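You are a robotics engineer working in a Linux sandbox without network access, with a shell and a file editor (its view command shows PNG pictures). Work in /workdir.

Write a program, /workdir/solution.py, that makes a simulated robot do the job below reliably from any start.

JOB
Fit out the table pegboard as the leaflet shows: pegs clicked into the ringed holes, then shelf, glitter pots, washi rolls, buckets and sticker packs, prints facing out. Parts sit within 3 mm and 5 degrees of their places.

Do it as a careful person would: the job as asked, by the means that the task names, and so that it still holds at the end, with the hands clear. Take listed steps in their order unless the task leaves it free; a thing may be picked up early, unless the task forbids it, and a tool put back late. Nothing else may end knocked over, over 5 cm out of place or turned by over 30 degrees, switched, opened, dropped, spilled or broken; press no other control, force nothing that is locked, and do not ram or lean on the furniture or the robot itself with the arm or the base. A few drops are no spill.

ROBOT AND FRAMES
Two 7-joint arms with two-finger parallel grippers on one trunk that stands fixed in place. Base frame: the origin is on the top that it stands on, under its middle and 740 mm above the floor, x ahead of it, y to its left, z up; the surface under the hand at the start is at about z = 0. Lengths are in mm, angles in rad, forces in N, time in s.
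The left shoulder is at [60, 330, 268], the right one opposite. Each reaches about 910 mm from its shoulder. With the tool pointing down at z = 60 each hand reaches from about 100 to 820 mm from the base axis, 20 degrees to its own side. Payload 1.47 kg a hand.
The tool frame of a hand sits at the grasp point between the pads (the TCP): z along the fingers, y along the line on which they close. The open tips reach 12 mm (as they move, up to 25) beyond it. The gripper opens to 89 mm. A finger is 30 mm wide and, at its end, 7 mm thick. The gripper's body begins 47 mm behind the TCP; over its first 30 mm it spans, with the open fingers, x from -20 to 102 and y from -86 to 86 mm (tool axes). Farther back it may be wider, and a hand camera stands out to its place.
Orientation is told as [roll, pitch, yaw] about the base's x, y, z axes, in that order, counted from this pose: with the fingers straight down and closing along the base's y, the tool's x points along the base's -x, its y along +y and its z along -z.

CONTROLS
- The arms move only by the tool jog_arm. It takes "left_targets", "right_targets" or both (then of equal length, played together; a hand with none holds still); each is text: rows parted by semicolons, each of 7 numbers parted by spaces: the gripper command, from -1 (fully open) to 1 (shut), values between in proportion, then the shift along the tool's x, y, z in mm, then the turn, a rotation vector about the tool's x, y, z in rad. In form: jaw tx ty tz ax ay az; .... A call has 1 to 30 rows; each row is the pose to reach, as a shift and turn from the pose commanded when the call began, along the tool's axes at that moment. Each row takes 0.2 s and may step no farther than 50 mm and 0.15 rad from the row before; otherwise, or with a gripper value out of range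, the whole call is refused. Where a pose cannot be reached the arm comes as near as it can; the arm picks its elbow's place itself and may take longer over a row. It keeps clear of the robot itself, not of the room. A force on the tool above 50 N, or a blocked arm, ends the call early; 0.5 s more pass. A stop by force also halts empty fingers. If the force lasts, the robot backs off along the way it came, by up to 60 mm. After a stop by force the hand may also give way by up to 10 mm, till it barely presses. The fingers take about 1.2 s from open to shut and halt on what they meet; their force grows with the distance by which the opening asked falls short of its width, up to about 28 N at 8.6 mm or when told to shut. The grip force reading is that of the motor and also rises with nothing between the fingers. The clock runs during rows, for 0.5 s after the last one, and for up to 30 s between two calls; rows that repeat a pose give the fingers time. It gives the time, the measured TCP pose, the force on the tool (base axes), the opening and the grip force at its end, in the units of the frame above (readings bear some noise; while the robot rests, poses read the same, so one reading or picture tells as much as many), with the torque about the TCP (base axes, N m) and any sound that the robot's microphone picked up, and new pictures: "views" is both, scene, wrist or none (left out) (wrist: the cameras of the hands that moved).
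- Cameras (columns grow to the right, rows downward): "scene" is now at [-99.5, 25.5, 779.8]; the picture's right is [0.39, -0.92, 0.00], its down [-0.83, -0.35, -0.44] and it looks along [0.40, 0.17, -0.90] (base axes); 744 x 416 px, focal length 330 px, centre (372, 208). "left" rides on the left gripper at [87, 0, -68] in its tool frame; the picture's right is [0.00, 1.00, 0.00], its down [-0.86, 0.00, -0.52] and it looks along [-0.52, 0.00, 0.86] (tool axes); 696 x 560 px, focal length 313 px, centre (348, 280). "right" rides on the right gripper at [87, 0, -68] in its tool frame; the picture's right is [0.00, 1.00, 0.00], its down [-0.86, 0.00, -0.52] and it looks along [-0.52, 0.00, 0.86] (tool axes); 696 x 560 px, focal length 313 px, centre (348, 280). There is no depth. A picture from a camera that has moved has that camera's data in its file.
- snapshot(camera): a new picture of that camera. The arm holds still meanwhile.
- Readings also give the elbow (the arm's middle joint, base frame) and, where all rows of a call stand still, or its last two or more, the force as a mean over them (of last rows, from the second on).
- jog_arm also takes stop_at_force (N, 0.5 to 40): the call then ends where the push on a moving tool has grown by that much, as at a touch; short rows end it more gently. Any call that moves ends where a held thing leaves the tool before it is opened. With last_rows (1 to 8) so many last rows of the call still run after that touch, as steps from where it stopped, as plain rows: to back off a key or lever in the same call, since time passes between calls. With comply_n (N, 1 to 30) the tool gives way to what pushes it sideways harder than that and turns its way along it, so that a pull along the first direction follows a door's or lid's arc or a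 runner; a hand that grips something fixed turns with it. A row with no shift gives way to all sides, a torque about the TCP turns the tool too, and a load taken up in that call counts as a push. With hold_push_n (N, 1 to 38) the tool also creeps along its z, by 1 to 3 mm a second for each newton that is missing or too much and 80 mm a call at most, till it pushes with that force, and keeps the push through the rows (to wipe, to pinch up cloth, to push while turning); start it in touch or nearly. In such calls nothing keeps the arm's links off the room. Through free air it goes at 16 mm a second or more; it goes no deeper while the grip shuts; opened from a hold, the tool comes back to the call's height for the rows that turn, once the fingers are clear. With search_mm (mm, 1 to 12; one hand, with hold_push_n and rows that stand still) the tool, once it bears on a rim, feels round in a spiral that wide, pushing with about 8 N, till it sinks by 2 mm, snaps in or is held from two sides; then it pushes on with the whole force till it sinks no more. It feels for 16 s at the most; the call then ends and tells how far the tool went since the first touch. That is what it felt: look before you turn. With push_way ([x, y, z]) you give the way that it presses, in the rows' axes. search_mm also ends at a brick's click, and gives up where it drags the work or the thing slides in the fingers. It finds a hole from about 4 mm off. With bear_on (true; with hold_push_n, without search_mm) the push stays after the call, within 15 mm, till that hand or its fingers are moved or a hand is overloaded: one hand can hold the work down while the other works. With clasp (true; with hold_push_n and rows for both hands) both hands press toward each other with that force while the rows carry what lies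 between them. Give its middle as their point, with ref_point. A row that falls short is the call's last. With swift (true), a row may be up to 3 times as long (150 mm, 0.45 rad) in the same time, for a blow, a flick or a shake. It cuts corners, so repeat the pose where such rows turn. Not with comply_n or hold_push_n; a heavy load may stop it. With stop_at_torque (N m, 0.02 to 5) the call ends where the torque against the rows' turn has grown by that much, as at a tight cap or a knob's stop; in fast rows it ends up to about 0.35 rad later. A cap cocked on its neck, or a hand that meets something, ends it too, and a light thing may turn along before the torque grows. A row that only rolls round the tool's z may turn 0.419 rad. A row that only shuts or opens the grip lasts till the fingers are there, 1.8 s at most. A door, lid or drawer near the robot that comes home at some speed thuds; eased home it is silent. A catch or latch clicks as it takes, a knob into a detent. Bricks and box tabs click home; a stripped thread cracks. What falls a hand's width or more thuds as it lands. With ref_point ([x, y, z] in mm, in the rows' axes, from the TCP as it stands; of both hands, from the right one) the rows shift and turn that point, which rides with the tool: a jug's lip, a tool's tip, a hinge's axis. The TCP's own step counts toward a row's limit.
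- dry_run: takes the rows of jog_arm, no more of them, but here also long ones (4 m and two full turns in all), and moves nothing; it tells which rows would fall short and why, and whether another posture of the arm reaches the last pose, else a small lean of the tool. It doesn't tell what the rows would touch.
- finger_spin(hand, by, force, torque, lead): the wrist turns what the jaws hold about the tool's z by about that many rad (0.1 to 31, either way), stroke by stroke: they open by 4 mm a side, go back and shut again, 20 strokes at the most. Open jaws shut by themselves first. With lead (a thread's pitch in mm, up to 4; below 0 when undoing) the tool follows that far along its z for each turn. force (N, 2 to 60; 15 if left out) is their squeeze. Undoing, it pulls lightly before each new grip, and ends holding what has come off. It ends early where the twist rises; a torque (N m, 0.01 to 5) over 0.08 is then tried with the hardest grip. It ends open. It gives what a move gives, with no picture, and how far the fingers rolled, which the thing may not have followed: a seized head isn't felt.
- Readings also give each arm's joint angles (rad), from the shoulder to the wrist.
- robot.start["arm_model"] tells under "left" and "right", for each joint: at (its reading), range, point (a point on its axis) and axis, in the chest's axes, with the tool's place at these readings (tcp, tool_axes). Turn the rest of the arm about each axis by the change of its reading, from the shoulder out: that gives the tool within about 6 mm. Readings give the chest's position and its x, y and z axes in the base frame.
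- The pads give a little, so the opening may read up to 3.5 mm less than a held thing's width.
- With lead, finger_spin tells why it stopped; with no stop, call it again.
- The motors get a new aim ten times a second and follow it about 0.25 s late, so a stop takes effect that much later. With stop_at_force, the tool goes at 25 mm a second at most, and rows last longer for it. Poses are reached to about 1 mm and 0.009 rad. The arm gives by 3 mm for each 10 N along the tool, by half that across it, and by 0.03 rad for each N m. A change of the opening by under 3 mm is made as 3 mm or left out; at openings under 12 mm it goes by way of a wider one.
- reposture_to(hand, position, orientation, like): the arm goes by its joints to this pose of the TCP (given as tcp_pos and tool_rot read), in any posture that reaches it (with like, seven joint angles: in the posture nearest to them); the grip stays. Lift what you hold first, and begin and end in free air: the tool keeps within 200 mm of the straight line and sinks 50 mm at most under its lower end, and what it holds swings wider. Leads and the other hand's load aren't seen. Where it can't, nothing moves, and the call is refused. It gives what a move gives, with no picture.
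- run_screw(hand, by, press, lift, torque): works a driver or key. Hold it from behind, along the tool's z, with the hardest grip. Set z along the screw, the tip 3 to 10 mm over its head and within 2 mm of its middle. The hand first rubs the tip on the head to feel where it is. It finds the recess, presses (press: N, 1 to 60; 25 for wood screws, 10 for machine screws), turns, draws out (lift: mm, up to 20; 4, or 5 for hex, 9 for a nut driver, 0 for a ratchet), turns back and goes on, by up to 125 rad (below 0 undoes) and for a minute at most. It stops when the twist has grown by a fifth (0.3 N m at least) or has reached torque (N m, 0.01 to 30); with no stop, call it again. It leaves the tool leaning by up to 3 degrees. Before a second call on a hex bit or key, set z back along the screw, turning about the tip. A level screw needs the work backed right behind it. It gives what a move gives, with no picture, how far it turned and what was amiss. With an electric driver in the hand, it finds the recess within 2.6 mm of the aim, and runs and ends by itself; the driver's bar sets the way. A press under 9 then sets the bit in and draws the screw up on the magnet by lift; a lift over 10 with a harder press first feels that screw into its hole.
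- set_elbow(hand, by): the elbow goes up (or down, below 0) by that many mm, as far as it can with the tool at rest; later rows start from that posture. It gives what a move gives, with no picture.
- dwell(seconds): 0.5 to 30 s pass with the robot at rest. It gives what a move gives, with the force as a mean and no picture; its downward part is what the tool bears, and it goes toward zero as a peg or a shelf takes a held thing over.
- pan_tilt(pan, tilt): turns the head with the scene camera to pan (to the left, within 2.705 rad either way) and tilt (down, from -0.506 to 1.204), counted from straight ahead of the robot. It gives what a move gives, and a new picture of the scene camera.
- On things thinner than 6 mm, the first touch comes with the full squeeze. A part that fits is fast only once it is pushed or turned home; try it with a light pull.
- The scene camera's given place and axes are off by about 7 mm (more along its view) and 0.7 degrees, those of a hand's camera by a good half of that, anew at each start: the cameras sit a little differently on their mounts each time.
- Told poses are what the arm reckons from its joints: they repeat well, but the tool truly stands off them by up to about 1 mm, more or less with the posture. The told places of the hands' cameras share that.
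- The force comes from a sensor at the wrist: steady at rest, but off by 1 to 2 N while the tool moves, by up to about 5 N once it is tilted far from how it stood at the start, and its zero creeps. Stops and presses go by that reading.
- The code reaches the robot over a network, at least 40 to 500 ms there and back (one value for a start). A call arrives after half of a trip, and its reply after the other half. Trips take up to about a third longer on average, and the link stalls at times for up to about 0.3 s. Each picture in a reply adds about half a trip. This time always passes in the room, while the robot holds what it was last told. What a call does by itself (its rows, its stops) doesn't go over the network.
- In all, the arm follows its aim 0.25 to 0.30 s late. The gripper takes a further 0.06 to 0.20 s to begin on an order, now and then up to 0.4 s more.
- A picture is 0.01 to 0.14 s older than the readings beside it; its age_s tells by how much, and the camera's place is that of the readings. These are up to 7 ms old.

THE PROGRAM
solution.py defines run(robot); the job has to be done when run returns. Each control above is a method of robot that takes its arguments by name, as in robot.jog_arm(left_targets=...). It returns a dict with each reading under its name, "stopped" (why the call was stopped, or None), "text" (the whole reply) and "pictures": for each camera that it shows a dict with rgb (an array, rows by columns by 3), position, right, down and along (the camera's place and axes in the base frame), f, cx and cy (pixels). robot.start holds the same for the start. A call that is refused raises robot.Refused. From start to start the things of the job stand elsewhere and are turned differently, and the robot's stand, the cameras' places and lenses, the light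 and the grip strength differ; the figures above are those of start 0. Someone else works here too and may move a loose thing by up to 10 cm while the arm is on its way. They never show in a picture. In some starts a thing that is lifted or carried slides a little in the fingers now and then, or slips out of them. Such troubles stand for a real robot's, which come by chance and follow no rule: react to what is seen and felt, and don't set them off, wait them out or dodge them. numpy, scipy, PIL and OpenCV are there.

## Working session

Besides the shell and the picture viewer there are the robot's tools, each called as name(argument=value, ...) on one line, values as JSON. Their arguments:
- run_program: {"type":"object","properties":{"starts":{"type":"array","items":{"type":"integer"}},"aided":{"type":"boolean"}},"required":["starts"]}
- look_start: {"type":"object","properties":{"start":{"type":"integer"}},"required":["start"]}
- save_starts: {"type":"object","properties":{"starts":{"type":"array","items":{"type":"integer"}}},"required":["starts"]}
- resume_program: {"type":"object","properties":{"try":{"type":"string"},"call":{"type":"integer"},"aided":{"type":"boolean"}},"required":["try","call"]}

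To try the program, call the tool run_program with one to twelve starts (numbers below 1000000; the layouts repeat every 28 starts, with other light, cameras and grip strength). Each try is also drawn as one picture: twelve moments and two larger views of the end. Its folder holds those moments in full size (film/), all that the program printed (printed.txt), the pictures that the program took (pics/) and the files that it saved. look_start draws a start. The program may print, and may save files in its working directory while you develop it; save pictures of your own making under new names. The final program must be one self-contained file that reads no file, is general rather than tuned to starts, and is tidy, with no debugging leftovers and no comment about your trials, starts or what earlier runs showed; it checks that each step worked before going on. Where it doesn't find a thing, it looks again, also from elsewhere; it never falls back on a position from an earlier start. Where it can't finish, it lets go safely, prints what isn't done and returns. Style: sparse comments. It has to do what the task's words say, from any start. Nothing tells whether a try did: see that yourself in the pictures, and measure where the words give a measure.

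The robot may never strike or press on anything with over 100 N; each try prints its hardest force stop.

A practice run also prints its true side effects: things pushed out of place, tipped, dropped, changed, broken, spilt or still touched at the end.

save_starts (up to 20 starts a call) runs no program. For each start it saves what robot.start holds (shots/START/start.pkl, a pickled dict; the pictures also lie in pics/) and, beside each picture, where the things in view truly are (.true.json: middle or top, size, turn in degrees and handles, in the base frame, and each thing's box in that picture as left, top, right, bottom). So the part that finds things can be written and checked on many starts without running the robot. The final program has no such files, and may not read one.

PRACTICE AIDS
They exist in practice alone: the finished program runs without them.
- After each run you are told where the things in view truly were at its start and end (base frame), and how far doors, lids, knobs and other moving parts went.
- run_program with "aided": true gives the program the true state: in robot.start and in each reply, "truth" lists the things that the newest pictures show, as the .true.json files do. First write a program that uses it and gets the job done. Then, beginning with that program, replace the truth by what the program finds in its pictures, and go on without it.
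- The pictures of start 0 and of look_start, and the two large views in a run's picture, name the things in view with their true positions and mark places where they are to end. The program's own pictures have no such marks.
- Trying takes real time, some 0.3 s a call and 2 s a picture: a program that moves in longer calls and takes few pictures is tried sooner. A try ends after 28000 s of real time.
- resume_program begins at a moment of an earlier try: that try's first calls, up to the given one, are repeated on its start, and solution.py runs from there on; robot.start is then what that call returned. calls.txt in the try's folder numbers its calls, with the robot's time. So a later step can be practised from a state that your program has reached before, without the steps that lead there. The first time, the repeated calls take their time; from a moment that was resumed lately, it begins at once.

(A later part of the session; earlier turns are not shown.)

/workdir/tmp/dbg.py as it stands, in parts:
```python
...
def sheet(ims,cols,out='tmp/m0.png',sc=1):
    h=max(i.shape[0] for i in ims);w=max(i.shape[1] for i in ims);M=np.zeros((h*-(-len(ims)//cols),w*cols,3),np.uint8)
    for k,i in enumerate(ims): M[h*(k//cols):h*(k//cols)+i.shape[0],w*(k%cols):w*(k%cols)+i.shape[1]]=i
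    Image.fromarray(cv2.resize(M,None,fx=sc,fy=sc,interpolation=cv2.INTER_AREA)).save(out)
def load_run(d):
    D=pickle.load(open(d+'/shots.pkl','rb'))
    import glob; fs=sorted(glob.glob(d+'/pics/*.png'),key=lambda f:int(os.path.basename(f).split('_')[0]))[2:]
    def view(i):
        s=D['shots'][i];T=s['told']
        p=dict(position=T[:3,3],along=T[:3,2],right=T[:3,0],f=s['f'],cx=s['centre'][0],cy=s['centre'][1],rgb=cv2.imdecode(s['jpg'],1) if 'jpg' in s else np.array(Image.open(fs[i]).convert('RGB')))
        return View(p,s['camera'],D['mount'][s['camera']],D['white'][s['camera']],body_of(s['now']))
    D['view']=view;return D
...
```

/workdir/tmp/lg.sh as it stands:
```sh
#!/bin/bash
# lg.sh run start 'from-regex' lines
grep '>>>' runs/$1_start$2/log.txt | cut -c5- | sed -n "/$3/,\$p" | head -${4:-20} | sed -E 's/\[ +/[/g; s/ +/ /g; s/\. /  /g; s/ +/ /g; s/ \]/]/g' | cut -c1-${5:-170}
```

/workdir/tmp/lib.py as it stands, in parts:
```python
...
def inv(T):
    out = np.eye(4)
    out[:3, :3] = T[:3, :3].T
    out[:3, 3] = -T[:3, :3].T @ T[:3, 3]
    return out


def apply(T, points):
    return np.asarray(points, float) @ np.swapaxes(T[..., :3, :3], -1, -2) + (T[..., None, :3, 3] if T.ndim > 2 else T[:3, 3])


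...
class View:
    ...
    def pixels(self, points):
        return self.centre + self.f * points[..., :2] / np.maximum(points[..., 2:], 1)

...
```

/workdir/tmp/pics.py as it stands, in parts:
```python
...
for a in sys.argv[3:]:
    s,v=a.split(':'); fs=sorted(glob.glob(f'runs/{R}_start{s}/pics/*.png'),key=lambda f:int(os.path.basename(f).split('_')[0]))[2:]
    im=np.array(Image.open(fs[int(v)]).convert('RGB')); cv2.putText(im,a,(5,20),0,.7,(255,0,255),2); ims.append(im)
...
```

run_program(starts=[113,115,118,119,121,123,124,126,128,133], aided=true)

```text
start 113: the program ran to its end; ended at 1798 s after 689 calls; force stops 0; side effects: none; picture: runs/026_start113/film.png
truly, at the start (base frame, mm): pot shelf middle [217.0, 476.0, 15.0], turned -168.0 degrees; gold glitter pot middle [500.0, 265.0, 22.0], turned -165.0 degrees; pink glitter pot middle [335.0, 325.0, 28.0], turned 90.0 degrees; blue glitter pot middle [443.0, 350.0, 28.0], turned -141.0 degrees; black dotted washi roll middle [181.0, -233.0, 8.0], turned 152.0 degrees; pink dotted washi roll middle [109.0, -118.0, 8.0], turned 42.0 degrees; teal dotted washi roll middle [265.0, -127.0, 14.0], turned 24.0 degrees; teal mini bucket middle [326.0, -236.0, 54.0], turned -68.0 degrees; red mini bucket middle [358.0, -91.0, 54.0], turned -54.0 degrees; star sticker pack middle [445.0, -195.0, 53.0], turned -90.0 degrees; dot sticker pack middle [445.0, -85.0, 53.0], turned -90.0 degrees; beech peg middle [360.0, 490.0, 49.0], turned 90.0 degrees; beech peg middle [360.0, 445.0, 49.0], turned 90.0 degrees; beech peg middle [360.0, 400.0, 49.0], turned 90.0 degrees; beech peg middle [405.0, 490.0, 49.0], turned 90.0 degrees; beech peg middle [405.0, 445.0, 49.0], turned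 90.0 degrees
truly, at the end (base frame, mm): pot shelf middle [543.0, 269.0, 248.0], turned -90.0 degrees; gold glitter pot middle [500.0, 265.0, 22.0], turned -165.0 degrees; pink glitter pot middle [543.0, 269.0, 273.0], turned 152.0 degrees; blue glitter pot middle [446.0, 352.0, 28.0], turned -141.0 degrees; black dotted washi roll middle [157.0, -238.0, 8.0], turned 138.0 degrees; pink dotted washi roll middle [543.0, 271.0, 90.0], turned -90.0 degrees; teal dotted washi roll middle [260.0, -123.0, 14.0], turned 23.0 degrees; teal mini bucket middle [531.0, 61.0, 130.0], turned -88.0 degrees; red mini bucket middle [355.0, -86.0, 54.0], turned -53.0 degrees; star sticker pack middle [439.0, -192.0, 53.0], turned -91.0 degrees; dot sticker pack middle [545.0, -80.0, 275.0], turned -89.0 degrees; beech peg middle [360.0, 491.0, 49.0], turned 90.0 degrees; beech peg middle [551.0, 270.0, 100.0], turned 91.0 degrees; beech peg middle [360.0, 400.0, 49.0], turned 89.0 degrees; beech peg middle [405.0, 446.0, 49.0], turned 90.0 degrees; beech peg middle [551.0, 60.0, 169.0], turned 92.0 degrees
Not done: peg 1 (what it rests on is not in place).
Not done: peg 3 (what it rests on is not in place).
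Not done: peg 5 (what it rests on is not in place).
Not done: peg 8 (what it rests on is not in place).
Not done: gold pot (what it rests on is not in place).
Not done: blue pot (what it rests on is not in place).
Not done: black roll (what it rests on is not in place).
Not done: teal roll (what it rests on is not in place).
Not done: red bucket (what it rests on is not in place).
Not done: star pack (what it rests on is not in place).

start 115: the program ran to its end; ended at 2909 s after 1234 calls; force stops 5, the hardest at 67 N; side effects: pb peg6 on the floor; picture: runs/026_start115/film.png
truly, at the start (base frame, mm): pot shelf middle [235.0, 444.0, 16.0], turned 102.0 degrees; gold glitter pot middle [461.0, 315.0, 28.0], turned 95.0 degrees; pink glitter pot middle [336.0, 272.0, 28.0], turned 78.0 degrees; blue glitter pot middle [388.0, 281.0, 28.0], turned 9.0 degrees; black dotted washi roll middle [146.0, -213.0, 8.0], turned -37.0 degrees; pink dotted washi roll middle [184.0, -54.0, 8.0], turned -22.0 degrees; teal dotted washi roll middle [255.0, -206.0, 14.0], turned -34.0 degrees; teal mini bucket middle [370.0, -221.0, 54.0], turned 32.0 degrees; red mini bucket middle [387.0, -23.0, 54.0], turned 41.0 degrees; star sticker pack middle [446.0, -178.0, 54.0], turned -89.0 degrees; dot sticker pack middle [450.0, -68.0, 53.0], turned -89.0 degrees; beech peg middle [353.0, 472.0, 49.0], turned 95.0 degrees; beech peg middle [356.0, 427.0, 49.0], turned 95.0 degrees; beech peg middle [360.0, 382.0, 49.0], turned 95.0 degrees; beech peg middle [397.0, 475.0, 49.0], turned 95.0 degrees; beech peg middle [401.0, 431.0, 49.0], turned 95.0 degrees
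truly, at the end (base frame, mm): pot shelf middle [543.0, 270.0, 248.0], turned -90.0 degrees; gold glitter pot middle [461.0, 315.0, 28.0], turned 95.0 degrees; pink glitter pot middle [550.0, 276.0, 272.0], turned 39.0 degrees; blue glitter pot middle [388.0, 281.0, 28.0], turned 9.0 degrees; black dotted washi roll middle [146.0, -213.0, 8.0], turned -37.0 degrees; pink dotted washi roll middle [184.0, -54.0, 8.0], turned -22.0 degrees; teal dotted washi roll middle [543.0, 200.0, 91.0], turned -89.0 degrees; teal mini bucket middle [367.0, -222.0, 54.0], turned 31.0 degrees; red mini bucket middle [386.0, -27.0, 54.0], turned 47.0 degrees; star sticker pack middle [437.0, -189.0, 53.0], turned -89.0 degrees; dot sticker pack middle [444.0, -66.0, 54.0], turned -89.0 degrees; beech peg middle [551.0, 200.0, 100.0], turned -137.0 degrees; beech peg middle [356.0, 427.0, 49.0], turned 95.0 degrees; beech peg middle [360.0, 382.0, 49.0], turned 95.0 degrees; beech peg middle [551.0, 340.0, 239.0], turned 96.0 degrees; beech peg middle [401.0, 431.0, 49.0], turned 95.0 degrees
   !! the left arm did not get through (None) [26.75  0.06] call 486
   !! the left arm did not get through (stopped in row 6 (left hand): the force on the tool passed its limit at 67 N (the readings are from after the stop); the commanded pose is now the measured one) [26.59  0.06] call 489
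   !! the left arm did not get through (None) [24.46  0.06] call 492
   !! the left arm did not get through (stopped in row 2 (left hand): the force on the tool passed its limit at 57 N (the readings are from after the stop); the commanded pose is now the measured one) [15.21  0.02] call 532
   !! the left arm did not get through (stopped in row 2 (left hand): the force on the tool passed its limit at 58 N (the readings are from after the stop); the commanded pose is now the measured one) [14.57  0.01] call 536
   !! the left arm did not get through (None) [25.37  0.04] call 647
   !! the left arm did not get through (stopped in row 2 (left hand): the force on the tool passed its limit at 61 N (the readings are from after the stop); the commanded pose is now the measured one) [26.59  0.04] call 650
   !! the left arm did not get through (None) [25.88  0.04] call 653
   !! the left arm did not get through (stopped in row 5 (left hand): the force on the tool passed its limit at 64 N (the readings are from after the stop); the commanded pose is now the measured one) [29.02  0.06] call 656
   !! the left arm did not get through (None) [27.89  0.05] call 659
   !! the left arm did not get through (None) [959.21   2.02] call 662
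   !! the right arm did not get through (None) [11.69  0.01] call 841
Not done: peg 1 (what it rests on is not in place).
Not done: peg 2 (what it rests on is not in place).
Not done: peg 4 (it is not to be found).
Not done: peg 5 (what it rests on is not in place).
Not done: peg 8 (what it rests on is not in place).
Not done: peg 9 (the way to it is not clear).
Not done: gold pot (what it rests on is not in place).
Not done: blue pot (what it rests on is not in place).
Not done: black roll (what it rests on is not in place).
Not done: pink roll (what it rests on is not in place).
Not done: teal bucket (what it rests on is not in place).
Not done: red bucket (what it rests on is not in place).
Not done: star pack (what it rests on is not in place).
Not done: dot pack (what it rests on is not in place).

start 118: the program ran to its end; ended at 2682 s after 1118 calls; force stops 0; side effects: none; picture: runs/026_start118/film.png
truly, at the start (base frame, mm): pot shelf middle [163.0, 162.0, 15.0], turned 10.0 degrees; gold glitter pot middle [439.0, 131.0, 28.0], turned 28.0 degrees; pink glitter pot middle [325.0, 159.0, 28.0], turned 94.0 degrees; blue glitter pot middle [319.0, 214.0, 28.0], turned 74.0 degrees; black dotted washi roll middle [161.0, -210.0, 8.0], turned -116.0 degrees; pink dotted washi roll middle [263.0, -286.0, 14.0], turned -7.0 degrees; teal dotted washi roll middle [185.0, -287.0, 8.0], turned -16.0 degrees; teal mini bucket middle [373.0, -445.0, 54.0], turned 145.0 degrees; red mini bucket middle [385.0, -301.0, 54.0], turned 13.0 degrees; star sticker pack middle [451.0, -398.0, 53.0], turned -88.0 degrees; dot sticker pack middle [448.0, -288.0, 53.0], turned -88.0 degrees; beech peg middle [365.0, 282.0, 49.0], turned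 85.0 degrees; beech peg middle [361.0, 237.0, 49.0], turned 85.0 degrees; beech peg middle [358.0, 192.0, 49.0], turned 85.0 degrees; beech peg middle [410.0, 278.0, 49.0], turned 85.0 degrees; beech peg middle [406.0, 233.0, 49.0], turned 85.0 degrees
truly, at the end (base frame, mm): pot shelf middle [543.0, 71.0, 248.0], turned -90.0 degrees; gold glitter pot middle [441.0, 138.0, 28.0], turned 28.0 degrees; pink glitter pot middle [543.0, 71.0, 273.0], turned -129.0 degrees; blue glitter pot middle [319.0, 214.0, 28.0], turned 74.0 degrees; black dotted washi roll middle [161.0, -210.0, 8.0], turned -116.0 degrees; pink dotted washi roll middle [543.0, 70.0, 90.0], turned 88.0 degrees; teal dotted washi roll middle [185.0, -287.0, 8.0], turned -16.0 degrees; teal mini bucket middle [373.0, -445.0, 54.0], turned 145.0 degrees; red mini bucket middle [528.0, -280.0, 129.0], turned -93.0 degrees; star sticker pack middle [451.0, -400.0, 53.0], turned -88.0 degrees; dot sticker pack middle [484.0, -331.0, 21.0], turned 121.0 degrees; beech peg middle [365.0, 282.0, 49.0], turned 85.0 degrees; beech peg middle [551.0, 70.0, 99.0], turned -89.0 degrees; beech peg middle [357.0, 192.0, 49.0], turned 85.0 degrees; beech peg middle [551.0, -280.0, 169.0], turned -90.0 degrees; beech peg middle [402.0, 188.0, 49.0], turned 85.0 degrees
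   !! the left arm did not get through (stopped in row 16 (left hand): the held thing left the tool; the commanded pose is now the measured one) [178.58   0.98] call 174
Not done: peg 1 (what it rests on is not in place).
Not done: peg 3 (what it rests on is not in place).
Not done: peg 4 (what it rests on is not in place).
Not done: peg 8 (what it rests on is not in place).
Not done: gold pot (what it rests on is not in place).
Not done: blue pot (what it rests on is not in place).
Not done: black roll (what it rests on is not in place).
Not done: teal roll (what it rests on is not in place).
Not done: teal bucket (what it rests on is not in place).
Not done: star pack (what it rests on is not in place).
Not done: dot pack (the hands can't get at it).

start 119: the program ran to its end; ended at 1027 s after 457 calls; force stops 0; side effects: none; picture: runs/026_start119/film.png
truly, at the start (base frame, mm): pot shelf middle [197.0, 257.0, 15.0], turned 76.0 degrees; gold glitter pot middle [395.0, 58.0, 28.0], turned 94.0 degrees; pink glitter pot middle [281.0, 24.0, 28.0], turned -26.0 degrees; blue glitter pot middle [248.0, 85.0, 28.0], turned 14.0 degrees; black dotted washi roll middle [212.0, -397.0, 14.0], turned 157.0 degrees; pink dotted washi roll middle [187.0, -290.0, 14.0], turned 146.0 degrees; teal mini bucket middle [326.0, -407.0, 54.0], turned 123.0 degrees; red mini bucket middle [288.0, -308.0, 54.0], turned 71.0 degrees; star sticker pack middle [395.0, -445.0, 53.0], turned -90.0 degrees; dot sticker pack middle [395.0, -335.0, 53.0], turned -90.0 degrees; beech peg middle [290.0, 216.0, 49.0], turned 94.0 degrees; beech peg middle [293.0, 171.0, 49.0], turned 94.0 degrees; beech peg middle [296.0, 126.0, 49.0], turned 94.0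 degrees; beech peg middle [335.0, 219.0, 49.0], turned 94.0 degrees; beech peg middle [338.0, 174.0, 49.0], turned 94.0 degrees; beech peg middle [341.0, 129.0, 49.0], turned 94.0 degrees
truly, at the end (base frame, mm): pot shelf middle [197.0, 257.0, 15.0], turned 76.0 degrees; gold glitter pot middle [395.0, 58.0, 28.0], turned 94.0 degrees; pink glitter pot middle [281.0, 24.0, 28.0], turned -26.0 degrees; blue glitter pot middle [248.0, 85.0, 28.0], turned 14.0 degrees; black dotted washi roll middle [212.0, -397.0, 14.0], turned 157.0 degrees; pink dotted washi roll middle [492.0, 19.0, 90.0], turned 91.0 degrees; teal dotted washi roll middle [110.0, -454.0, 8.0], turned -69.0 degrees; teal mini bucket middle [322.0, -407.0, 54.0], turned 117.0 degrees; red mini bucket middle [482.0, -330.0, 130.0], turned -90.0 degrees; star sticker pack middle [495.0, -191.0, 275.0], turned -90.0 degrees; dot sticker pack middle [395.0, -335.0, 53.0], turned -90.0 degrees; beech peg middle [290.0, 216.0, 49.0], turned 94.0 degrees; beech peg middle [501.0, 20.0, 99.0], turned -85.0 degrees; beech peg middle [296.0, 126.0, 49.0], turned 94.0 degrees; beech peg middle [335.0, 219.0, 49.0], turned 94.0 degrees; beech peg middle [501.0, -330.0, 169.0], turned -88.0 degrees
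   !! the right arm did not get through (None) [5.44 0.08] call 185
Not done: peg 1 (what it rests on is not in place).
Not done: peg 3 (what it rests on is not in place).
Not done: peg 4 (what it rests on is not in place).
Not done: peg 6 (what it rests on is not in place).
Not done: peg 7 (what it rests on is not in place).
Not done: peg 9 (what it rests on is not in place).
Not done: shelf (what it rests on is not in place).
Not done: gold pot (what it rests on is not in place).
Not done: pink pot (what it rests on is not in place).
Not done: blue pot (what it rests on is not in place).
Not done: black roll (what it rests on is not in place).
Not done: teal roll (what it rests on is not in place).
Not done: teal bucket (what it rests on is not in place).
Not done: dot pack (what it rests on is not in place).

start 121: the program ran to its end; ended at 1159 s after 528 calls; force stops 0; side effects: none; picture: runs/026_start121/film.png
truly, at the start (base frame, mm): pot shelf middle [159.0, 617.0, 15.0], turned -36.0 degrees; gold glitter pot middle [301.0, 605.0, 28.0], turned 83.0 degrees; pink glitter pot middle [367.0, 535.0, 28.0], turned 122.0 degrees; blue glitter pot middle [445.0, 529.0, 28.0], turned 46.0 degrees; black dotted washi roll middle [289.0, 95.0, 14.0], turned 133.0 degrees; pink dotted washi roll middle [111.0, 133.0, 8.0], turned 44.0 degrees; teal dotted washi roll middle [101.0, 16.0, 8.0], turned -142.0 degrees; teal mini bucket middle [377.0, 49.0, 54.0], turned 101.0 degrees; red mini bucket middle [378.0, 138.0, 54.0], turned -33.0 degrees; star sticker pack middle [445.0, 5.0, 53.0], turned -90.0 degrees; dot sticker pack middle [445.0, 115.0, 53.0], turned -90.0 degrees; beech peg middle [320.0, 708.0, 49.0], turned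 101.0 degrees; beech peg middle [329.0, 664.0, 49.0], turned 101.0 degrees; beech peg middle [337.0, 620.0, 49.0], turned 101.0 degrees; beech peg middle [364.0, 717.0, 49.0], turned 101.0 degrees; beech peg middle [373.0, 673.0, 49.0], turned 101.0 degrees
truly, at the end (base frame, mm): pot shelf middle [159.0, 617.0, 15.0], turned -36.0 degrees; gold glitter pot middle [301.0, 605.0, 28.0], turned 83.0 degrees; pink glitter pot middle [359.0, 532.0, 28.0], turned 119.0 degrees; blue glitter pot middle [445.0, 529.0, 28.0], turned 46.0 degrees; black dotted washi roll middle [289.0, 95.0, 14.0], turned 133.0 degrees; pink dotted washi roll middle [111.0, 133.0, 8.0], turned 44.0 degrees; teal dotted washi roll middle [543.0, 401.0, 91.0], turned -92.0 degrees; teal mini bucket middle [532.0, 260.0, 130.0], turned 90.0 degrees; red mini bucket middle [378.0, 138.0, 54.0], turned -33.0 degrees; star sticker pack middle [546.0, 261.0, 274.0], turned -91.0 degrees; dot sticker pack middle [445.0, 115.0, 53.0], turned -90.0 degrees; beech peg middle [551.0, 400.0, 100.0], turned 167.0 degrees; beech peg middle [329.0, 664.0, 49.0], turned 101.0 degrees; beech peg middle [338.0, 620.0, 49.0], turned 101.0 degrees; beech peg middle [364.0, 717.0, 49.0], turned 101.0 degrees; beech peg middle [373.0, 673.0, 49.0], turned 101.0 degrees
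Not done: peg 1 (what it rests on is not in place).
Not done: peg 2 (what it rests on is not in place).
Not done: peg 5 (what it rests on is not in place).
Not done: peg 6 (what it rests on is not in place).
Not done: peg 7 (what it rests on is not in place).
Not done: peg 9 (what it rests on is not in place).
Not done: shelf (what it rests on is not in place).
Not done: gold pot (what it rests on is not in place).
Not done: pink pot (what it rests on is not in place).
Not done: blue pot (what it rests on is not in place).
Not done: black roll (what it rests on is not in place).
Not done: pink roll (what it rests on is not in place).
Not done: red bucket (what it rests on is not in place).
Not done: dot pack (what it rests on is not in place).

start 123: the program ran to its end; ended at 3350 s after 1434 calls; force stops 6, the hardest at 66 N; side effects: none; picture: runs/026_start123/film.png
truly, at the start (base frame, mm): pot shelf middle [194.0, 515.0, 15.0], turned 27.0 degrees; gold glitter pot middle [441.0, 459.0, 28.0], turned -153.0 degrees; pink glitter pot middle [355.0, 407.0, 28.0], turned 70.0 degrees; blue glitter pot middle [402.0, 421.0, 28.0], turned 103.0 degrees; black dotted washi roll middle [257.0, -118.0, 14.0], turned 90.0 degrees; pink dotted washi roll middle [99.0, -57.0, 8.0], turned -179.0 degrees; teal dotted washi roll middle [127.0, 67.0, 8.0], turned -135.0 degrees; teal mini bucket middle [325.0, -92.0, 54.0], turned -177.0 degrees; red mini bucket middle [360.0, -19.0, 54.0], turned -95.0 degrees; star sticker pack middle [445.0, -95.0, 53.0], turned -90.0 degrees; dot sticker pack middle [445.0, 15.0, 53.0], turned -90.0 degrees; beech peg middle [331.0, 574.0, 49.0], turned 103.0 degrees; beech peg middle [341.0,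 530.0, 49.0], turned 103.0 degrees; beech peg middle [352.0, 486.0, 49.0], turned 103.0 degrees; beech peg middle [375.0, 584.0, 49.0], turned 103.0 degrees; beech peg middle [385.0, 540.0, 49.0], turned 103.0 degrees
truly, at the end (base frame, mm): gold glitter pot middle [441.0, 459.0, 28.0], turned -153.0 degrees; pink glitter pot middle [355.0, 407.0, 28.0], turned 70.0 degrees; blue glitter pot middle [403.0, 421.0, 28.0], turned 103.0 degrees; black dotted washi roll middle [584.0, 108.0, 8.0], turned 164.0 degrees; pink dotted washi roll middle [99.0, -57.0, 8.0], turned -179.0 degrees; teal dotted washi roll middle [127.0, 67.0, 8.0], turned -135.0 degrees; teal mini bucket middle [325.0, -92.0, 54.0], turned -177.0 degrees; red mini bucket middle [360.0, -19.0, 54.0], turned -95.0 degrees; star sticker pack middle [445.0, -95.0, 53.0], turned -90.0 degrees; dot sticker pack middle [445.0, 15.0, 53.0], turned -90.0 degrees; beech peg middle [331.0, 574.0, 49.0], turned 103.0 degrees; beech peg middle [341.0, 530.0, 49.0], turned 103.0 degrees; beech peg middle [551.0, 440.0, 100.0], turned 92.0 degrees; beech peg middle [375.0, 584.0, 49.0], turned 103.0 degrees; beech peg middle [576.0, 371.0, 6.0], turned -27.0 degrees; beech peg middle [395.0, 496.0, 49.0], turned 103.0 degrees
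   !! the left arm did not get through (stopped in row 2 (left hand): the force on the tool passed its limit at 64 N (the readings are from after the stop); the commanded pose is now the measured one) [12.59  0.1 ] call 374
   !! the left arm did not get through (stopped in row 12 (left hand): the force on the tool passed its limit at 66 N (the readings are from after the stop); the commanded pose is now the measured one) [55.55  0.11] call 1060
   !! the left arm did not get through (stopped in row 17 (left hand): the force on the tool passed its limit at 50 N (the readings are from after the stop); the commanded pose is now the measured one) [29.25  0.07] call 1311
Traceback (most recent call last):
  File "solution.py", line 2465, in run
    try: _run(robot)
         ~~~~^^^^^^^
  File "solution.py", line 2322, in run
    job.fit_out()
    ~~~~~~~~~~~^^
  File "solution.py", line 2300, in fit_out
    self.work_on(part)
    ~~~~~~~~~~~~^^^^^^
  File "solution.py", line 2487, in <lambda>
    Job.work_on=lambda j,p:_work(j,p) if p in CHOSEN else None
                           ~~~~~^^^^^
  File "solution.py", line 2290, in work_on
    self.advance(part)
    ~~~~~~~~~~~~^^^^^^
  File "solution.py", line 2404, in g
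    b=before(self,*a,**k) if before else None
      ~~~~~~^^^^^^^^^^^^^
  File "solution.py", line 2472, in _cap
    if j.rig.now['time']>CAP: raise RuntimeError('time cap')
                              ^^^^^^^^^^^^^^^^^^^^^^^^^^^^^^
RuntimeError: time cap

start 124: the program ran to its end; ended at 1965 s after 748 calls; force stops 0; side effects: none; picture: runs/026_start124/film.png
truly, at the start (base frame, mm): pot shelf middle [216.0, 356.0, 16.0], turned 82.0 degrees; gold glitter pot middle [414.0, 342.0, 28.0], turned -97.0 degrees; pink glitter pot middle [299.0, 469.0, 28.0], turned 159.0 degrees; blue glitter pot middle [497.0, 260.0, 22.0], turned 25.0 degrees; black dotted washi roll middle [80.0, -157.0, 8.0], turned -118.0 degrees; pink dotted washi roll middle [260.0, -106.0, 14.0], turned 121.0 degrees; teal dotted washi roll middle [110.0, -49.0, 8.0], turned -118.0 degrees; teal mini bucket middle [347.0, -158.0, 54.0], turned 150.0 degrees; red mini bucket middle [357.0, -59.0, 54.0], turned 151.0 degrees; star sticker pack middle [445.0, -195.0, 53.0], turned -90.0 degrees; dot sticker pack middle [445.0, -85.0, 53.0], turned -90.0 degrees; beech peg middle [350.0, 496.0, 49.0], turned 79.0 degrees; beech peg middle [341.0, 452.0, 49.0], turned 79.0 degrees; beech peg middle [332.0, 408.0, 49.0], turned 79.0 degrees; beech peg middle [394.0, 487.0, 49.0], turned 79.0 degrees; beech peg middle [385.0, 443.0, 49.0], turned 79.0 degrees
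truly, at the end (base frame, mm): pot shelf middle [217.0, 359.0, 16.0], turned 82.0 degrees; gold glitter pot middle [414.0, 345.0, 28.0], turned -97.0 degrees; blue glitter pot middle [523.0, 206.0, 22.0], turned 25.0 degrees; black dotted washi roll middle [543.0, 340.0, 90.0], turned 88.0 degrees; pink dotted washi roll middle [260.0, -106.0, 14.0], turned 121.0 degrees; teal dotted washi roll middle [110.0, -49.0, 8.0], turned -118.0 degrees; teal mini bucket middle [530.0, 59.0, 132.0], turned -89.0 degrees; red mini bucket middle [357.0, -59.0, 54.0], turned 151.0 degrees; star sticker pack middle [445.0, -195.0, 53.0], turned -90.0 degrees; dot sticker pack middle [445.0, -85.0, 53.0], turned -90.0 degrees; beech peg middle [551.0, 340.0, 100.0], turned 92.0 degrees; beech peg middle [395.0, 491.0, 49.0], turned 79.0 degrees; beech peg middle [386.0, 447.0, 49.0], turned 79.0 degrees; beech peg middle [551.0, 60.0, 170.0], turned 91.0 degrees; beech peg middle [439.0, 482.0, 49.0], turned 78.0 degrees; beech peg middle [421.0, 394.0, 49.0], turned 78.0 degrees
Not done: peg 2 (what it rests on is not in place).
Not done: peg 3 (what it rests on is not in place).
Not done: peg 5 (what it rests on is not in place).
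Not done: peg 6 (what it rests on is not in place).
Not done: peg 7 (what it rests on is not in place).
Not done: peg 8 (it is not to be found).
Not done: peg 9 (what it rests on is not in place).
Not done: shelf (what it rests on is not in place).
Not done: gold pot (what it rests on is not in place).
Not done: pink pot (what it rests on is not in place).
Not done: blue pot (what it rests on is not in place).
Not done: pink roll (what it rests on is not in place).
Not done: teal roll (what it rests on is not in place).
Not done: red bucket (what it rests on is not in place).
Not done: star pack (what it rests on is not in place).
Not done: dot pack (what it rests on is not in place).

start 126: the program ran to its end; ended at 2283 s after 948 calls; force stops 0; side effects: none; picture: runs/026_start126/film.png
truly, at the start (base frame, mm): pot shelf middle [204.0, 292.0, 16.0], turned -105.0 degrees; gold glitter pot middle [438.0, 282.0, 28.0], turned -43.0 degrees; pink glitter pot middle [315.0, 281.0, 28.0], turned 43.0 degrees; blue glitter pot middle [419.0, 344.0, 28.0], turned 161.0 degrees; black dotted washi roll middle [266.0, -293.0, 14.0], turned 108.0 degrees; pink dotted washi roll middle [232.0, -181.0, 14.0], turned -102.0 degrees; teal dotted washi roll middle [85.0, -235.0, 8.0], turned 67.0 degrees; teal mini bucket middle [361.0, -233.0, 54.0], turned 115.0 degrees; red mini bucket middle [342.0, -88.0, 54.0], turned -76.0 degrees; star sticker pack middle [445.0, -245.0, 53.0], turned -90.0 degrees; dot sticker pack middle [445.0, -135.0, 53.0], turned -90.0 degrees; beech peg middle [320.0, 467.0, 49.0], turned 96.0 degrees; beech peg middle [324.0, 422.0, 49.0], turned 96.0 degrees; beech peg middle [329.0, 378.0, 49.0], turned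 96.0 degrees; beech peg middle [365.0, 472.0, 49.0], turned 96.0 degrees; beech peg middle [369.0, 427.0, 49.0], turned 96.0 degrees
truly, at the end (base frame, mm): pot shelf middle [543.0, 220.0, 248.0], turned 90.0 degrees; gold glitter pot middle [543.0, 279.0, 272.0], turned 59.0 degrees; pink glitter pot middle [317.0, 278.0, 28.0], turned 44.0 degrees; blue glitter pot middle [421.0, 341.0, 28.0], turned 162.0 degrees; black dotted washi roll middle [542.0, 289.0, 91.0], turned 89.0 degrees; pink dotted washi roll middle [232.0, -184.0, 14.0], turned -102.0 degrees; teal dotted washi roll middle [85.0, -235.0, 8.0], turned 67.0 degrees; teal mini bucket middle [361.0, -235.0, 54.0], turned 115.0 degrees; red mini bucket middle [531.0, -131.0, 131.0], turned -91.0 degrees; star sticker pack middle [546.0, 11.0, 274.0], turned -90.0 degrees; dot sticker pack middle [445.0, -137.0, 53.0], turned -90.0 degrees; beech peg middle [325.0, 418.0, 49.0], turned 97.0 degrees; beech peg middle [551.0, 290.0, 100.0], turned 91.0 degrees; beech peg middle [551.0, -130.0, 170.0], turned -91.0 degrees; beech peg middle [375.0, 379.0, 49.0], turned 97.0 degrees; beech peg middle [409.0, 474.0, 49.0], turned 97.0 degrees
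   !! the left arm did not get through (stopped in row 23 (left hand): the held thing left the tool; the commanded pose is now the measured one) [49.37  0.02] call 499
   !! the left arm did not get through (stopped in row 11 (left hand): the held thing left the tool; the commanded pose is now the measured one) [205.24   0.9 ] call 819
Not done: peg 2 (what it rests on is not in place).
Not done: peg 3 (what it rests on is not in place).
Not done: peg 4 (what it rests on is not in place).
Not done: peg 9 (what it rests on is not in place).
Not done: pink pot (what it rests on is not in place).
Not done: blue pot (what it rests on is not in place).
Not done: pink roll (what it rests on is not in place).
Not done: teal roll (what it rests on is not in place).
Not done: teal bucket (what it rests on is not in place).
Not done: dot pack (what it rests on is not in place).

start 128: the program ran to its end; ended at 1907 s after 734 calls; force stops 0; side effects: none; picture: runs/026_start128/film.png
truly, at the start (base frame, mm): pot shelf middle [229.0, 492.0, 15.0], turned -151.0 degrees; gold glitter pot middle [436.0, 321.0, 28.0], turned -74.0 degrees; pink glitter pot middle [309.0, 349.0, 28.0], turned 47.0 degrees; blue glitter pot middle [383.0, 351.0, 28.0], turned 84.0 degrees; black dotted washi roll middle [86.0, -198.0, 8.0], turned 141.0 degrees; pink dotted washi roll middle [156.0, -79.0, 8.0], turned 5.0 degrees; teal dotted washi roll middle [252.0, -221.0, 14.0], turned 154.0 degrees; teal mini bucket middle [399.0, -113.0, 54.0], turned 90.0 degrees; red mini bucket middle [360.0, -31.0, 54.0], turned -62.0 degrees; star sticker pack middle [452.0, -183.0, 53.0], turned -89.0 degrees; dot sticker pack middle [450.0, -73.0, 53.0], turned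 -89.0 degrees; beech peg middle [366.0, 519.0, 49.0], turned 84.0 degrees; beech peg middle [361.0, 474.0, 49.0], turned 84.0 degrees; beech peg middle [356.0, 429.0, 49.0], turned 84.0 degrees; beech peg middle [410.0, 514.0, 49.0], turned 84.0 degrees; beech peg middle [405.0, 469.0, 49.0], turned 84.0 degrees
truly, at the end (base frame, mm): gold glitter pot middle [436.0, 321.0, 28.0], turned -74.0 degrees; pink glitter pot middle [309.0, 349.0, 28.0], turned 47.0 degrees; blue glitter pot middle [383.0, 351.0, 28.0], turned 84.0 degrees; black dotted washi roll middle [86.0, -198.0, 8.0], turned 141.0 degrees; pink dotted washi roll middle [156.0, -79.0, 8.0], turned 5.0 degrees; teal dotted washi roll middle [542.0, 202.0, 91.0], turned 90.0 degrees; teal mini bucket middle [399.0, -114.0, 54.0], turned 90.0 degrees; red mini bucket middle [529.0, -50.0, 25.0], turned -172.0 degrees; star sticker pack middle [452.0, -184.0, 53.0], turned -89.0 degrees; dot sticker pack middle [441.0, -74.0, 54.0], turned -89.0 degrees; beech peg middle [551.0, 201.0, 100.0], turned -90.0 degrees; beech peg middle [361.0, 474.0, 49.0], turned 84.0 degrees; beech peg middle [356.0, 430.0, 49.0], turned 84.0 degrees; beech peg middle [410.0, 514.0, 49.0], turned 84.0 degrees; beech peg middle [551.0, -80.0, 170.0], turned -169.0 degrees; beech peg middle [401.0, 425.0, 49.0], turned 84.0 degrees
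Not done: peg 1 (what it rests on is not in place).
Not done: peg 2 (what it rests on is not in place).
Not done: peg 4 (what it rests on is not in place).
Not done: peg 6 (what it rests on is not in place).
Not done: peg 7 (what it rests on is not in place).
Not done: peg 8 (it is not to be found).
Not done: peg 9 (what it rests on is not in place).
Not done: shelf (what it rests on is not in place).
Not done: gold pot (what it rests on is not in place).
Not done: pink pot (what it rests on is not in place).
Not done: blue pot (what it rests on is not in place).
Not done: black roll (what it rests on is not in place).
Not done: pink roll (what it rests on is not in place).
Not done: teal bucket (what it rests on is not in place).
Not done: red bucket (the way to it is not clear).
Not done: star pack (what it rests on is not in place).
Not done: dot pack (what it rests on is not in place).

start 133: the program ran to its end; ended at 2343 s after 1032 calls; force stops 0; side effects: none; picture: runs/026_start133/film.png
truly, at the start (base frame, mm): pot shelf middle [237.0, 340.0, 18.0], turned 69.0 degrees; gold glitter pot middle [407.0, 162.0, 28.0], turned 123.0 degrees; pink glitter pot middle [330.0, 376.0, 28.0], turned 170.0 degrees; blue glitter pot middle [308.0, 327.0, 28.0], turned -68.0 degrees; black dotted washi roll middle [278.0, -145.0, 14.0], turned 9.0 degrees; pink dotted washi roll middle [66.0, -133.0, 8.0], turned 81.0 degrees; teal dotted washi roll middle [248.0, -221.0, 14.0], turned 24.0 degrees; teal mini bucket middle [362.0, -324.0, 54.0], turned 45.0 degrees; red mini bucket middle [357.0, -192.0, 54.0], turned 141.0 degrees; star sticker pack middle [445.0, -295.0, 53.0], turned -90.0 degrees; dot sticker pack middle [445.0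, -185.0, 53.0], turned -90.0 degrees; beech peg middle [367.0, 368.0, 49.0], turned 72.0 degrees; beech peg middle [353.0, 325.0, 49.0], turned 72.0 degrees; beech peg middle [339.0, 282.0, 49.0], turned 72.0 degrees; beech peg middle [409.0, 354.0, 49.0], turned 72.0 degrees; beech peg middle [396.0, 311.0, 49.0], turned 72.0 degrees
truly, at the end (base frame, mm): pot shelf middle [540.0, 171.0, 248.0], turned 90.0 degrees; gold glitter pot middle [407.0, 156.0, 28.0], turned 123.0 degrees; pink glitter pot middle [330.0, 377.0, 28.0], turned 170.0 degrees; blue glitter pot middle [539.0, 111.0, 272.0], turned 67.0 degrees; black dotted washi roll middle [278.0, -145.0, 14.0], turned 9.0 degrees; pink dotted washi roll middle [541.0, 169.0, 90.0], turned 88.0 degrees; teal dotted washi roll middle [248.0, -221.0, 14.0], turned 24.0 degrees; teal mini bucket middle [532.0, -41.0, 131.0], turned 90.0 degrees; red mini bucket middle [357.0, -192.0, 54.0], turned 141.0 degrees; star sticker pack middle [546.0, -39.0, 274.0], turned -91.0 degrees; dot sticker pack middle [435.0, -185.0, 53.0], turned -90.0 degrees; beech peg middle [365.0, 368.0, 49.0], turned 72.0 degrees; beech peg middle [551.0, 170.0, 100.0], turned 91.0 degrees; beech peg middle [338.0, 282.0, 49.0], turned 72.0 degrees; beech peg middle [551.0, 240.0, 239.0], turned -83.0 degrees; beech peg middle [395.0, 311.0, 49.0], turned 72.0 degrees
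   !! the left arm did not get through (stopped (left hand): the held thing left the tool; the commanded pose is now the measured one) [1.34 0.  ] call 73
   !! the left arm did not get through (stopped in row 8 (left hand): the held thing left the tool; the commanded pose is now the measured one) [161.94   0.91] call 101
   !! the left arm did not get through (stopped in row 4 (left hand): the held thing left the tool; the commanded pose is now the measured one) [75.08  2.39] call 134
   !! the left arm did not get through (stopped in row 10 (left hand): the held thing left the tool; the commanded pose is now the measured one) [214.55   1.19] call 510
Not done: peg 1 (what it rests on is not in place).
Not done: peg 3 (what it rests on is not in place).
Not done: peg 5 (what it rests on is not in place).
Not done: peg 9 (what it rests on is not in place).
Not done: gold pot (what it rests on is not in place).
Not done: pink pot (what it rests on is not in place).
Not done: black roll (what it rests on is not in place).
Not done: teal roll (what it rests on is not in place).
Not done: red bucket (what it rests on is not in place).
Not done: dot pack (what it rests on is not in place).
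```

```bash
cd /workdir; for s in 113 115 118 119 121 123 124 126 128 133; do grep END runs/026_start$s/log.txt | cut -c1-60; done; tmp/lg.sh 026 115 'DROPS' 400 150 | grep -v '^ search\|^ slid\|^ seat\|^ find\|^ check' | head -130
```

```text
>>> END 1798.0 cpu 195 rss 368 board [575.4 128.9  99.6] ['p
>>> END 2909.4 cpu 507 rss 424 board [574.8 129.9  99.7] ['p
>>> END 2681.8 cpu 413 rss 322 board [573.7 -71.3 100.1] ['p
>>> END 1027.3 cpu 125 rss 310 board [ 525.  -119.1  100. ] 
>>> END 1159.4 cpu 148 rss 313 board [576.4 329.8 100.2] ['p
>>> END 3349.8 cpu 641 rss 441 board [575.5 230.6  99.7] ['p
>>> END 1965.1 cpu 343 rss 390 board [574.9 130.8 100.4] ['p
>>> END 2283.2 cpu 280 rss 339 board [574.3  80.8 100. ] ['p
>>> END 1906.6 cpu 411 rss 390 board [576.  130.1  99.8] ['p
>>> END 2342.5 cpu 307 rss 380 board [574.4  29.7  99.7] ['p
DROPS {'teal roll': 0, 'teal bucket': 0, 'dot pack': 1, 'shelf': 1, 'pink pot': 0, 'peg 9': 0, 'peg 4': 0}
survey 104.4 [574.72 129.98 100] []
pick peg 3 t104 #41 left cost 3.1 g0
 confirm v11l True L0.70 moved [-0.2 -1.2 -0] est-true [0.1 -0.5 -0.5] yaw 95 tilt 0
 place t154 #50 cost 1.5
pick peg 4 t173 #58 left cost 3.1 g1
 confirm v13l True L0.70 moved [-0.1 -0.6 -0.1] -
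 place t192 #67 cost 1.3
 !trouble dev drop _dropjog
 !trouble dev drop fail
 DROP peg 4 #71 at [398 383 134.] hung False
 SEEK peg 4 #71 fallen True near [398.17 383.39 133.86]
 verify False None
 verify True [664.3 408.3 1.3 118 14.9 -121]
 hunt cpu 19 t 76 found True
pick peg 4 t276 #102 left cost 9.3 g6
 confirm v22l,23l True L0.56 moved [1.7 0.2 -0.5] -
 feel stopped #112 stopped in row 7 (left hand): the force on the tool changed by as much [-5.5 13 14.6] [0.3 -0.4 1.7]
 !trouble the fingers missed it fail
 SEEK peg 4 #115 fallen True near [666 408.49 0.78]
 verify True [520.7 405.1 12.1 127 0.3 -127.3]
 hunt cpu 16 t 73 found True
pick peg 4 t369 #142 left cost 7.6 p0
 confirm v30l,31l True L0.52 moved [1 -1.1 -3.2] -
 !trouble the fingers missed it fail
 SEEK peg 4 #158 fallen True near [521.78 403.98 8.92]
 verify False None
 verify False None
 verify True [641.4 408.6 20.8 -12.4 83 13.9]
 hunt cpu 23 t 108 found True
pick peg 4 t507 #205 left cost 6.9 p40
 confirm v42l,43l False L0.48 moved [0 0 0.] -
 SEEK peg 4 #214 fallen True near [641.37 408.56 20.78]
 verify True [639.8 406.7 21 -12.2 82.9 13.7]
 hunt cpu 20 t 93 found True
 !trouble it was not where it had been pick
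pick peg 4 t619 #254 left cost 7.3 p34
 confirm v50l,51l False L0.39 moved [0 0 0.] -
 SEEK peg 4 #264 fallen True near [639.79 406.68 21]
 verify False None
 verify True [677.3 413 3.8 121.3 17.8 -115.5]
 hunt cpu 10 t 54 found True
 !trouble it was not where it had been pick
pick peg 6 t690 #286 left cost 3.8 g2
 confirm v58l True L0.70 moved [-0.2 1 0.2] est-true [0.3 0.6 -0.3] yaw 95 tilt 0
 place t708 #295 cost 2.4
 measure v60l,61r L0.62 slide [-6.8 0.1 -9.5 -0.1 5.5 0.1] arm [0.3 -0.1 0.3] w 12.0 est-true [-12 0.7 -1.6] yaw -96 tilt 93
 !trouble the hole was not found back_out
 place t750 #313 cost 1.6
 measure v62l,63r L0.69 slide [8.1 0.1 8.5 0.1 -3.9 -0.1] arm [0.2 0.1 0] w 12.0 est-true [-0.7 -0.8 -0.3] yaw -87 tilt 88
 !trouble the arm can't follow fail
 place t803 #333 cost 1.7
 measure v64l,65r L0.67 slide [0.5 0.3 0.3 -0.1 0.3 0.1] arm [0.5 0.1 0.3] w 12.0 est-true [-0.4 -0.4 0.8] yaw 98 tilt 92
pick peg 7 t853 #366 left cost 3.5 g0
 confirm v66l True L0.72 moved [0.1 -0.4 0] -
 place t886 #379 cost 2.5
 measure v68l,69r L0.66 slide [-0.3 -0.3 -1.2 0 -0.2 -0] arm [-0.4 0.2 0] w 12.0 -
pick peg 9 t918 #393 left cost 2.2 g0
 confirm v70l True L0.69 moved [-0.9 -0 0.1] -
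 !trouble the arm can't follow fail
pick peg 9 t941 #402 left cost 1.9 g1
 confirm v71l True L0.74 moved [0.3 -0.2 -0] -
 place t955 #411 cost 1.4
 !trouble dev drop _dropjog
 !trouble dev drop fail
 DROP peg 9 #415 at [454 472 172.] hung False
 SEEK peg 9 #415 fallen True near [453.64 472.19 171.89]
 verify False None
 verify False None
 verify False None
 review star pack v83l,84l moved [-4 1 1.] est-true [-5.1 -2 -0.9] yaw -89 tilt 0
 verify True [577 -86.5 32.2 -15.6 132.7 6.7]
 hunt cpu 29 t 170 found True
pick peg 9 t1133 #482 left cost 6.7 g0
 !trouble the left arm did not get through (None) expect
 !trouble the left arm did not get through (None) fail
pick peg 9 t1149 #487 left cost 7.1 g0
 !trouble the left arm did not get through (stopped in row 6 (left hand): the force on the tool passed its limit at 67 N (the readings are from after 
 !trouble the left arm did not get through (stopped in row 6 (left hand): the force on the tool passed its limit at 67 N (the readings are from after 
pick peg 9 t1156 #490 left cost 7.1 g0
 !trouble the left arm did not get through (None) expect
 !trouble the left arm did not get through (None) fail
pick peg 4 t1164 #493 left cost 10.5 g5
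 confirm v85l,86l True L0.57 moved [1.2 1.7 -0.3] -
 feel stopped #508 stopped in row 5 (left hand): the force on the tool changed by as much [-26.2 29.1 20.9] [0 -0.5 1.4]
 !trouble the fingers missed it fail
 SEEK peg 4 #511 fallen True near [678.58 414.65 3.53]
 verify True [530.1 405.4 13 -108.9 5.9 137.1]
 hunt cpu 9 t 42 found True
pick peg 4 t1244 #528 left cost 7.5 g2
 !trouble the left arm did not get through (stopped in row 2 (left hand): the force on the tool passed its limit at 57 N (the readings are from after 
 !trouble the left arm did not get through (stopped in row 2 (left hand): the force on the tool passed its limit at 57 N (the readings are from after 
pick peg 4 t1261 #533 left cost 7.0 g2
 !trouble the left arm did not get through (stopped in row 2 (left hand): the force on the tool passed its limit at 58 N (the readings are from after 
 !trouble the left arm did not get through (stopped in row 2 (left hand): the force on the tool passed its limit at 58 N (the readings are from after 
pick peg 4 t1269 #537 left cost 10.2 g5
 confirm v91l,92l False L0.50 moved [0 0 0.] -
 SEEK peg 4 #549 fallen True near [530.15 405.38 12.97]
 verify False None
 verify False None
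 verify True [480.8 455.5 16.8 67 72.8 -65]
 hunt cpu 31 t 124 found True
 !trouble it was not where it had been pick
pick peg 4 t1419 #593 left cost 6.4 g5
 confirm v104l,105l False L0.43 moved [0 0 0.] -
 SEEK peg 4 #602 fallen True near [480.84 455.5 16.76]
 verify False None
 verify True [662.6 408.9 2.6 -9.7 91.2 9.5]
 hunt cpu 25 t 94 found True
 !trouble it was not where it had been pick
pick peg 9 t1530 #634 left cost 8.0 g0
 !trouble the left arm did not get through (None) expect
 !trouble the left arm did not get through (None) fail
pick peg 9 t1563 #648 left cost 6.9 g0
 !trouble the left arm did not get through (stopped in row 2 (left hand): the force on the tool passed its limit at 61 N (the readings are from after 
 !trouble the left arm did not get through (stopped in row 2 (left hand): the force on the tool passed its limit at 61 N (the readings are from after 
pick peg 9 t1570 #651 left cost 6.9 g0
 !trouble the left arm did not get through (None) expect
 !trouble the left arm did not get through (None) fail
pick peg 9 t1578 #654 left cost 6.9 g0
 !trouble the left arm did not get through (stopped in row 5 (left hand): the force on the tool passed its limit at 64 N (the readings are from after 
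 !trouble the left arm did not get through (stopped in row 5 (left hand): the force on the tool passed its limit at 64 N (the readings are from after 
pick peg 9 t1584 #657 left cost 7.0 g0
 !trouble the left arm did not get through (None) expect
 !trouble the left arm did not get through (None) fail
pick shelf t1593 #660 left cost 4.1 g1
 !trouble the left arm did not get through (None) expect
 !trouble the left arm did not get through (None) fail
pick shelf t1604 #663 right cost 4.2 g5
 confirm v114r,115r True L0.92 moved [1 -2.1 -1.6] est-true [0.3 -2.2 -1.5] yaw 102 tilt 1
```

```bash
cd /workdir && export OMP_NUM_THREADS=1 && tmp/lg.sh 026 115 'SEEK peg 4' 22 150; cat > tmp/pv.py <<'E'
# pv.py cols scale start:view[:x,y,z] ... raw pictures (brightened), marking a point; env RUN
import sys,os,glob; sys.path.insert(0,'tmp')
from dbg import *
R=os.environ.get('RUN','026'); ims=[]; C={}
for a in sys.argv[3:]:
    s,v,*ps=a.split(':'); D=C.get(s) or C.setdefault(s,load_run(f'runs/{R}_start{s}')); V=D['view'](int(v))
    im=np.clip(V.rgb*float(os.environ.get('GAIN',1.25)),0,255).astype(np.uint8); cv2.putText(im,f'{s}:{v}',(5,20),0,.7,(255,0,255),2)
    for p in ps:
        uv=V.pixels(apply(inv(V.pose),np.array(p.split(','),float))); cv2.circle(im,tuple(uv.astype(int).tolist()),22,(255,0,255),1)
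    ims.append(im)
sheet(ims,int(sys.argv[1]),sc=float(sys.argv[2]))
E
python3 tmp/pv.py 3 0.72 115:15:664,408,1 115:19:664,408,1 115:20:664,408,1 115:21:664,408,1 115:30:520,405,12 115:83:577,-86,32
```

```text
 SEEK peg 4 #71 fallen True near [398.17 383.39 133.86]
 search [400 381.] v14l,15l 0.51 [406 390 47.] -
 search [536 406.] v14l,15l 0.48 [521 405 13.] -
 search [700 402.] v14l,15l 0.33 [700 435 24.] -
 search [525 94.] v14l,15l 0.33 [511 111 40.] -
 search [704 398.] v14l,15l,16l 0.54 [671 420 39.] -
 search [648 410.] v14l,15l,16l 0.58 [664 420 43.] -
 search [548 410.] v14l,15l,16l 0.49 [521 405 14.] -
 search [664 420.] v17l,18l 0.00
 verify False None
 search [465 38.] v16l,17l,18l,19l 0.44 [397 27 11.] -
 search [708 394.] v16l,17l,18l,19l 0.56 [666 410 3.] -
 search [409 37.] v16l,17l,18l,19l 0.47 [397 42 12.] -
 search [666 410.] v20l,21l 0.59 [664 408 1.] -
 verify True [664.3 408.3 1.3 118 14.9 -121]
 hunt cpu 19 t 76 found True
pick peg 4 t276 #102 left cost 9.3 g6
 confirm v22l,23l True L0.56 moved [1.7 0.2 -0.5] -
 feel stopped #112 stopped in row 7 (left hand): the force on the tool changed by as much [-5.5 13 14.6] [0.3 -0.4 1.7]
 !trouble the fingers missed it fail
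 SEEK peg 4 #115 fallen True near [666 408.49 0.78]
 search [492 410.] v24l,25l 0.53 [481 438 20.] -
```

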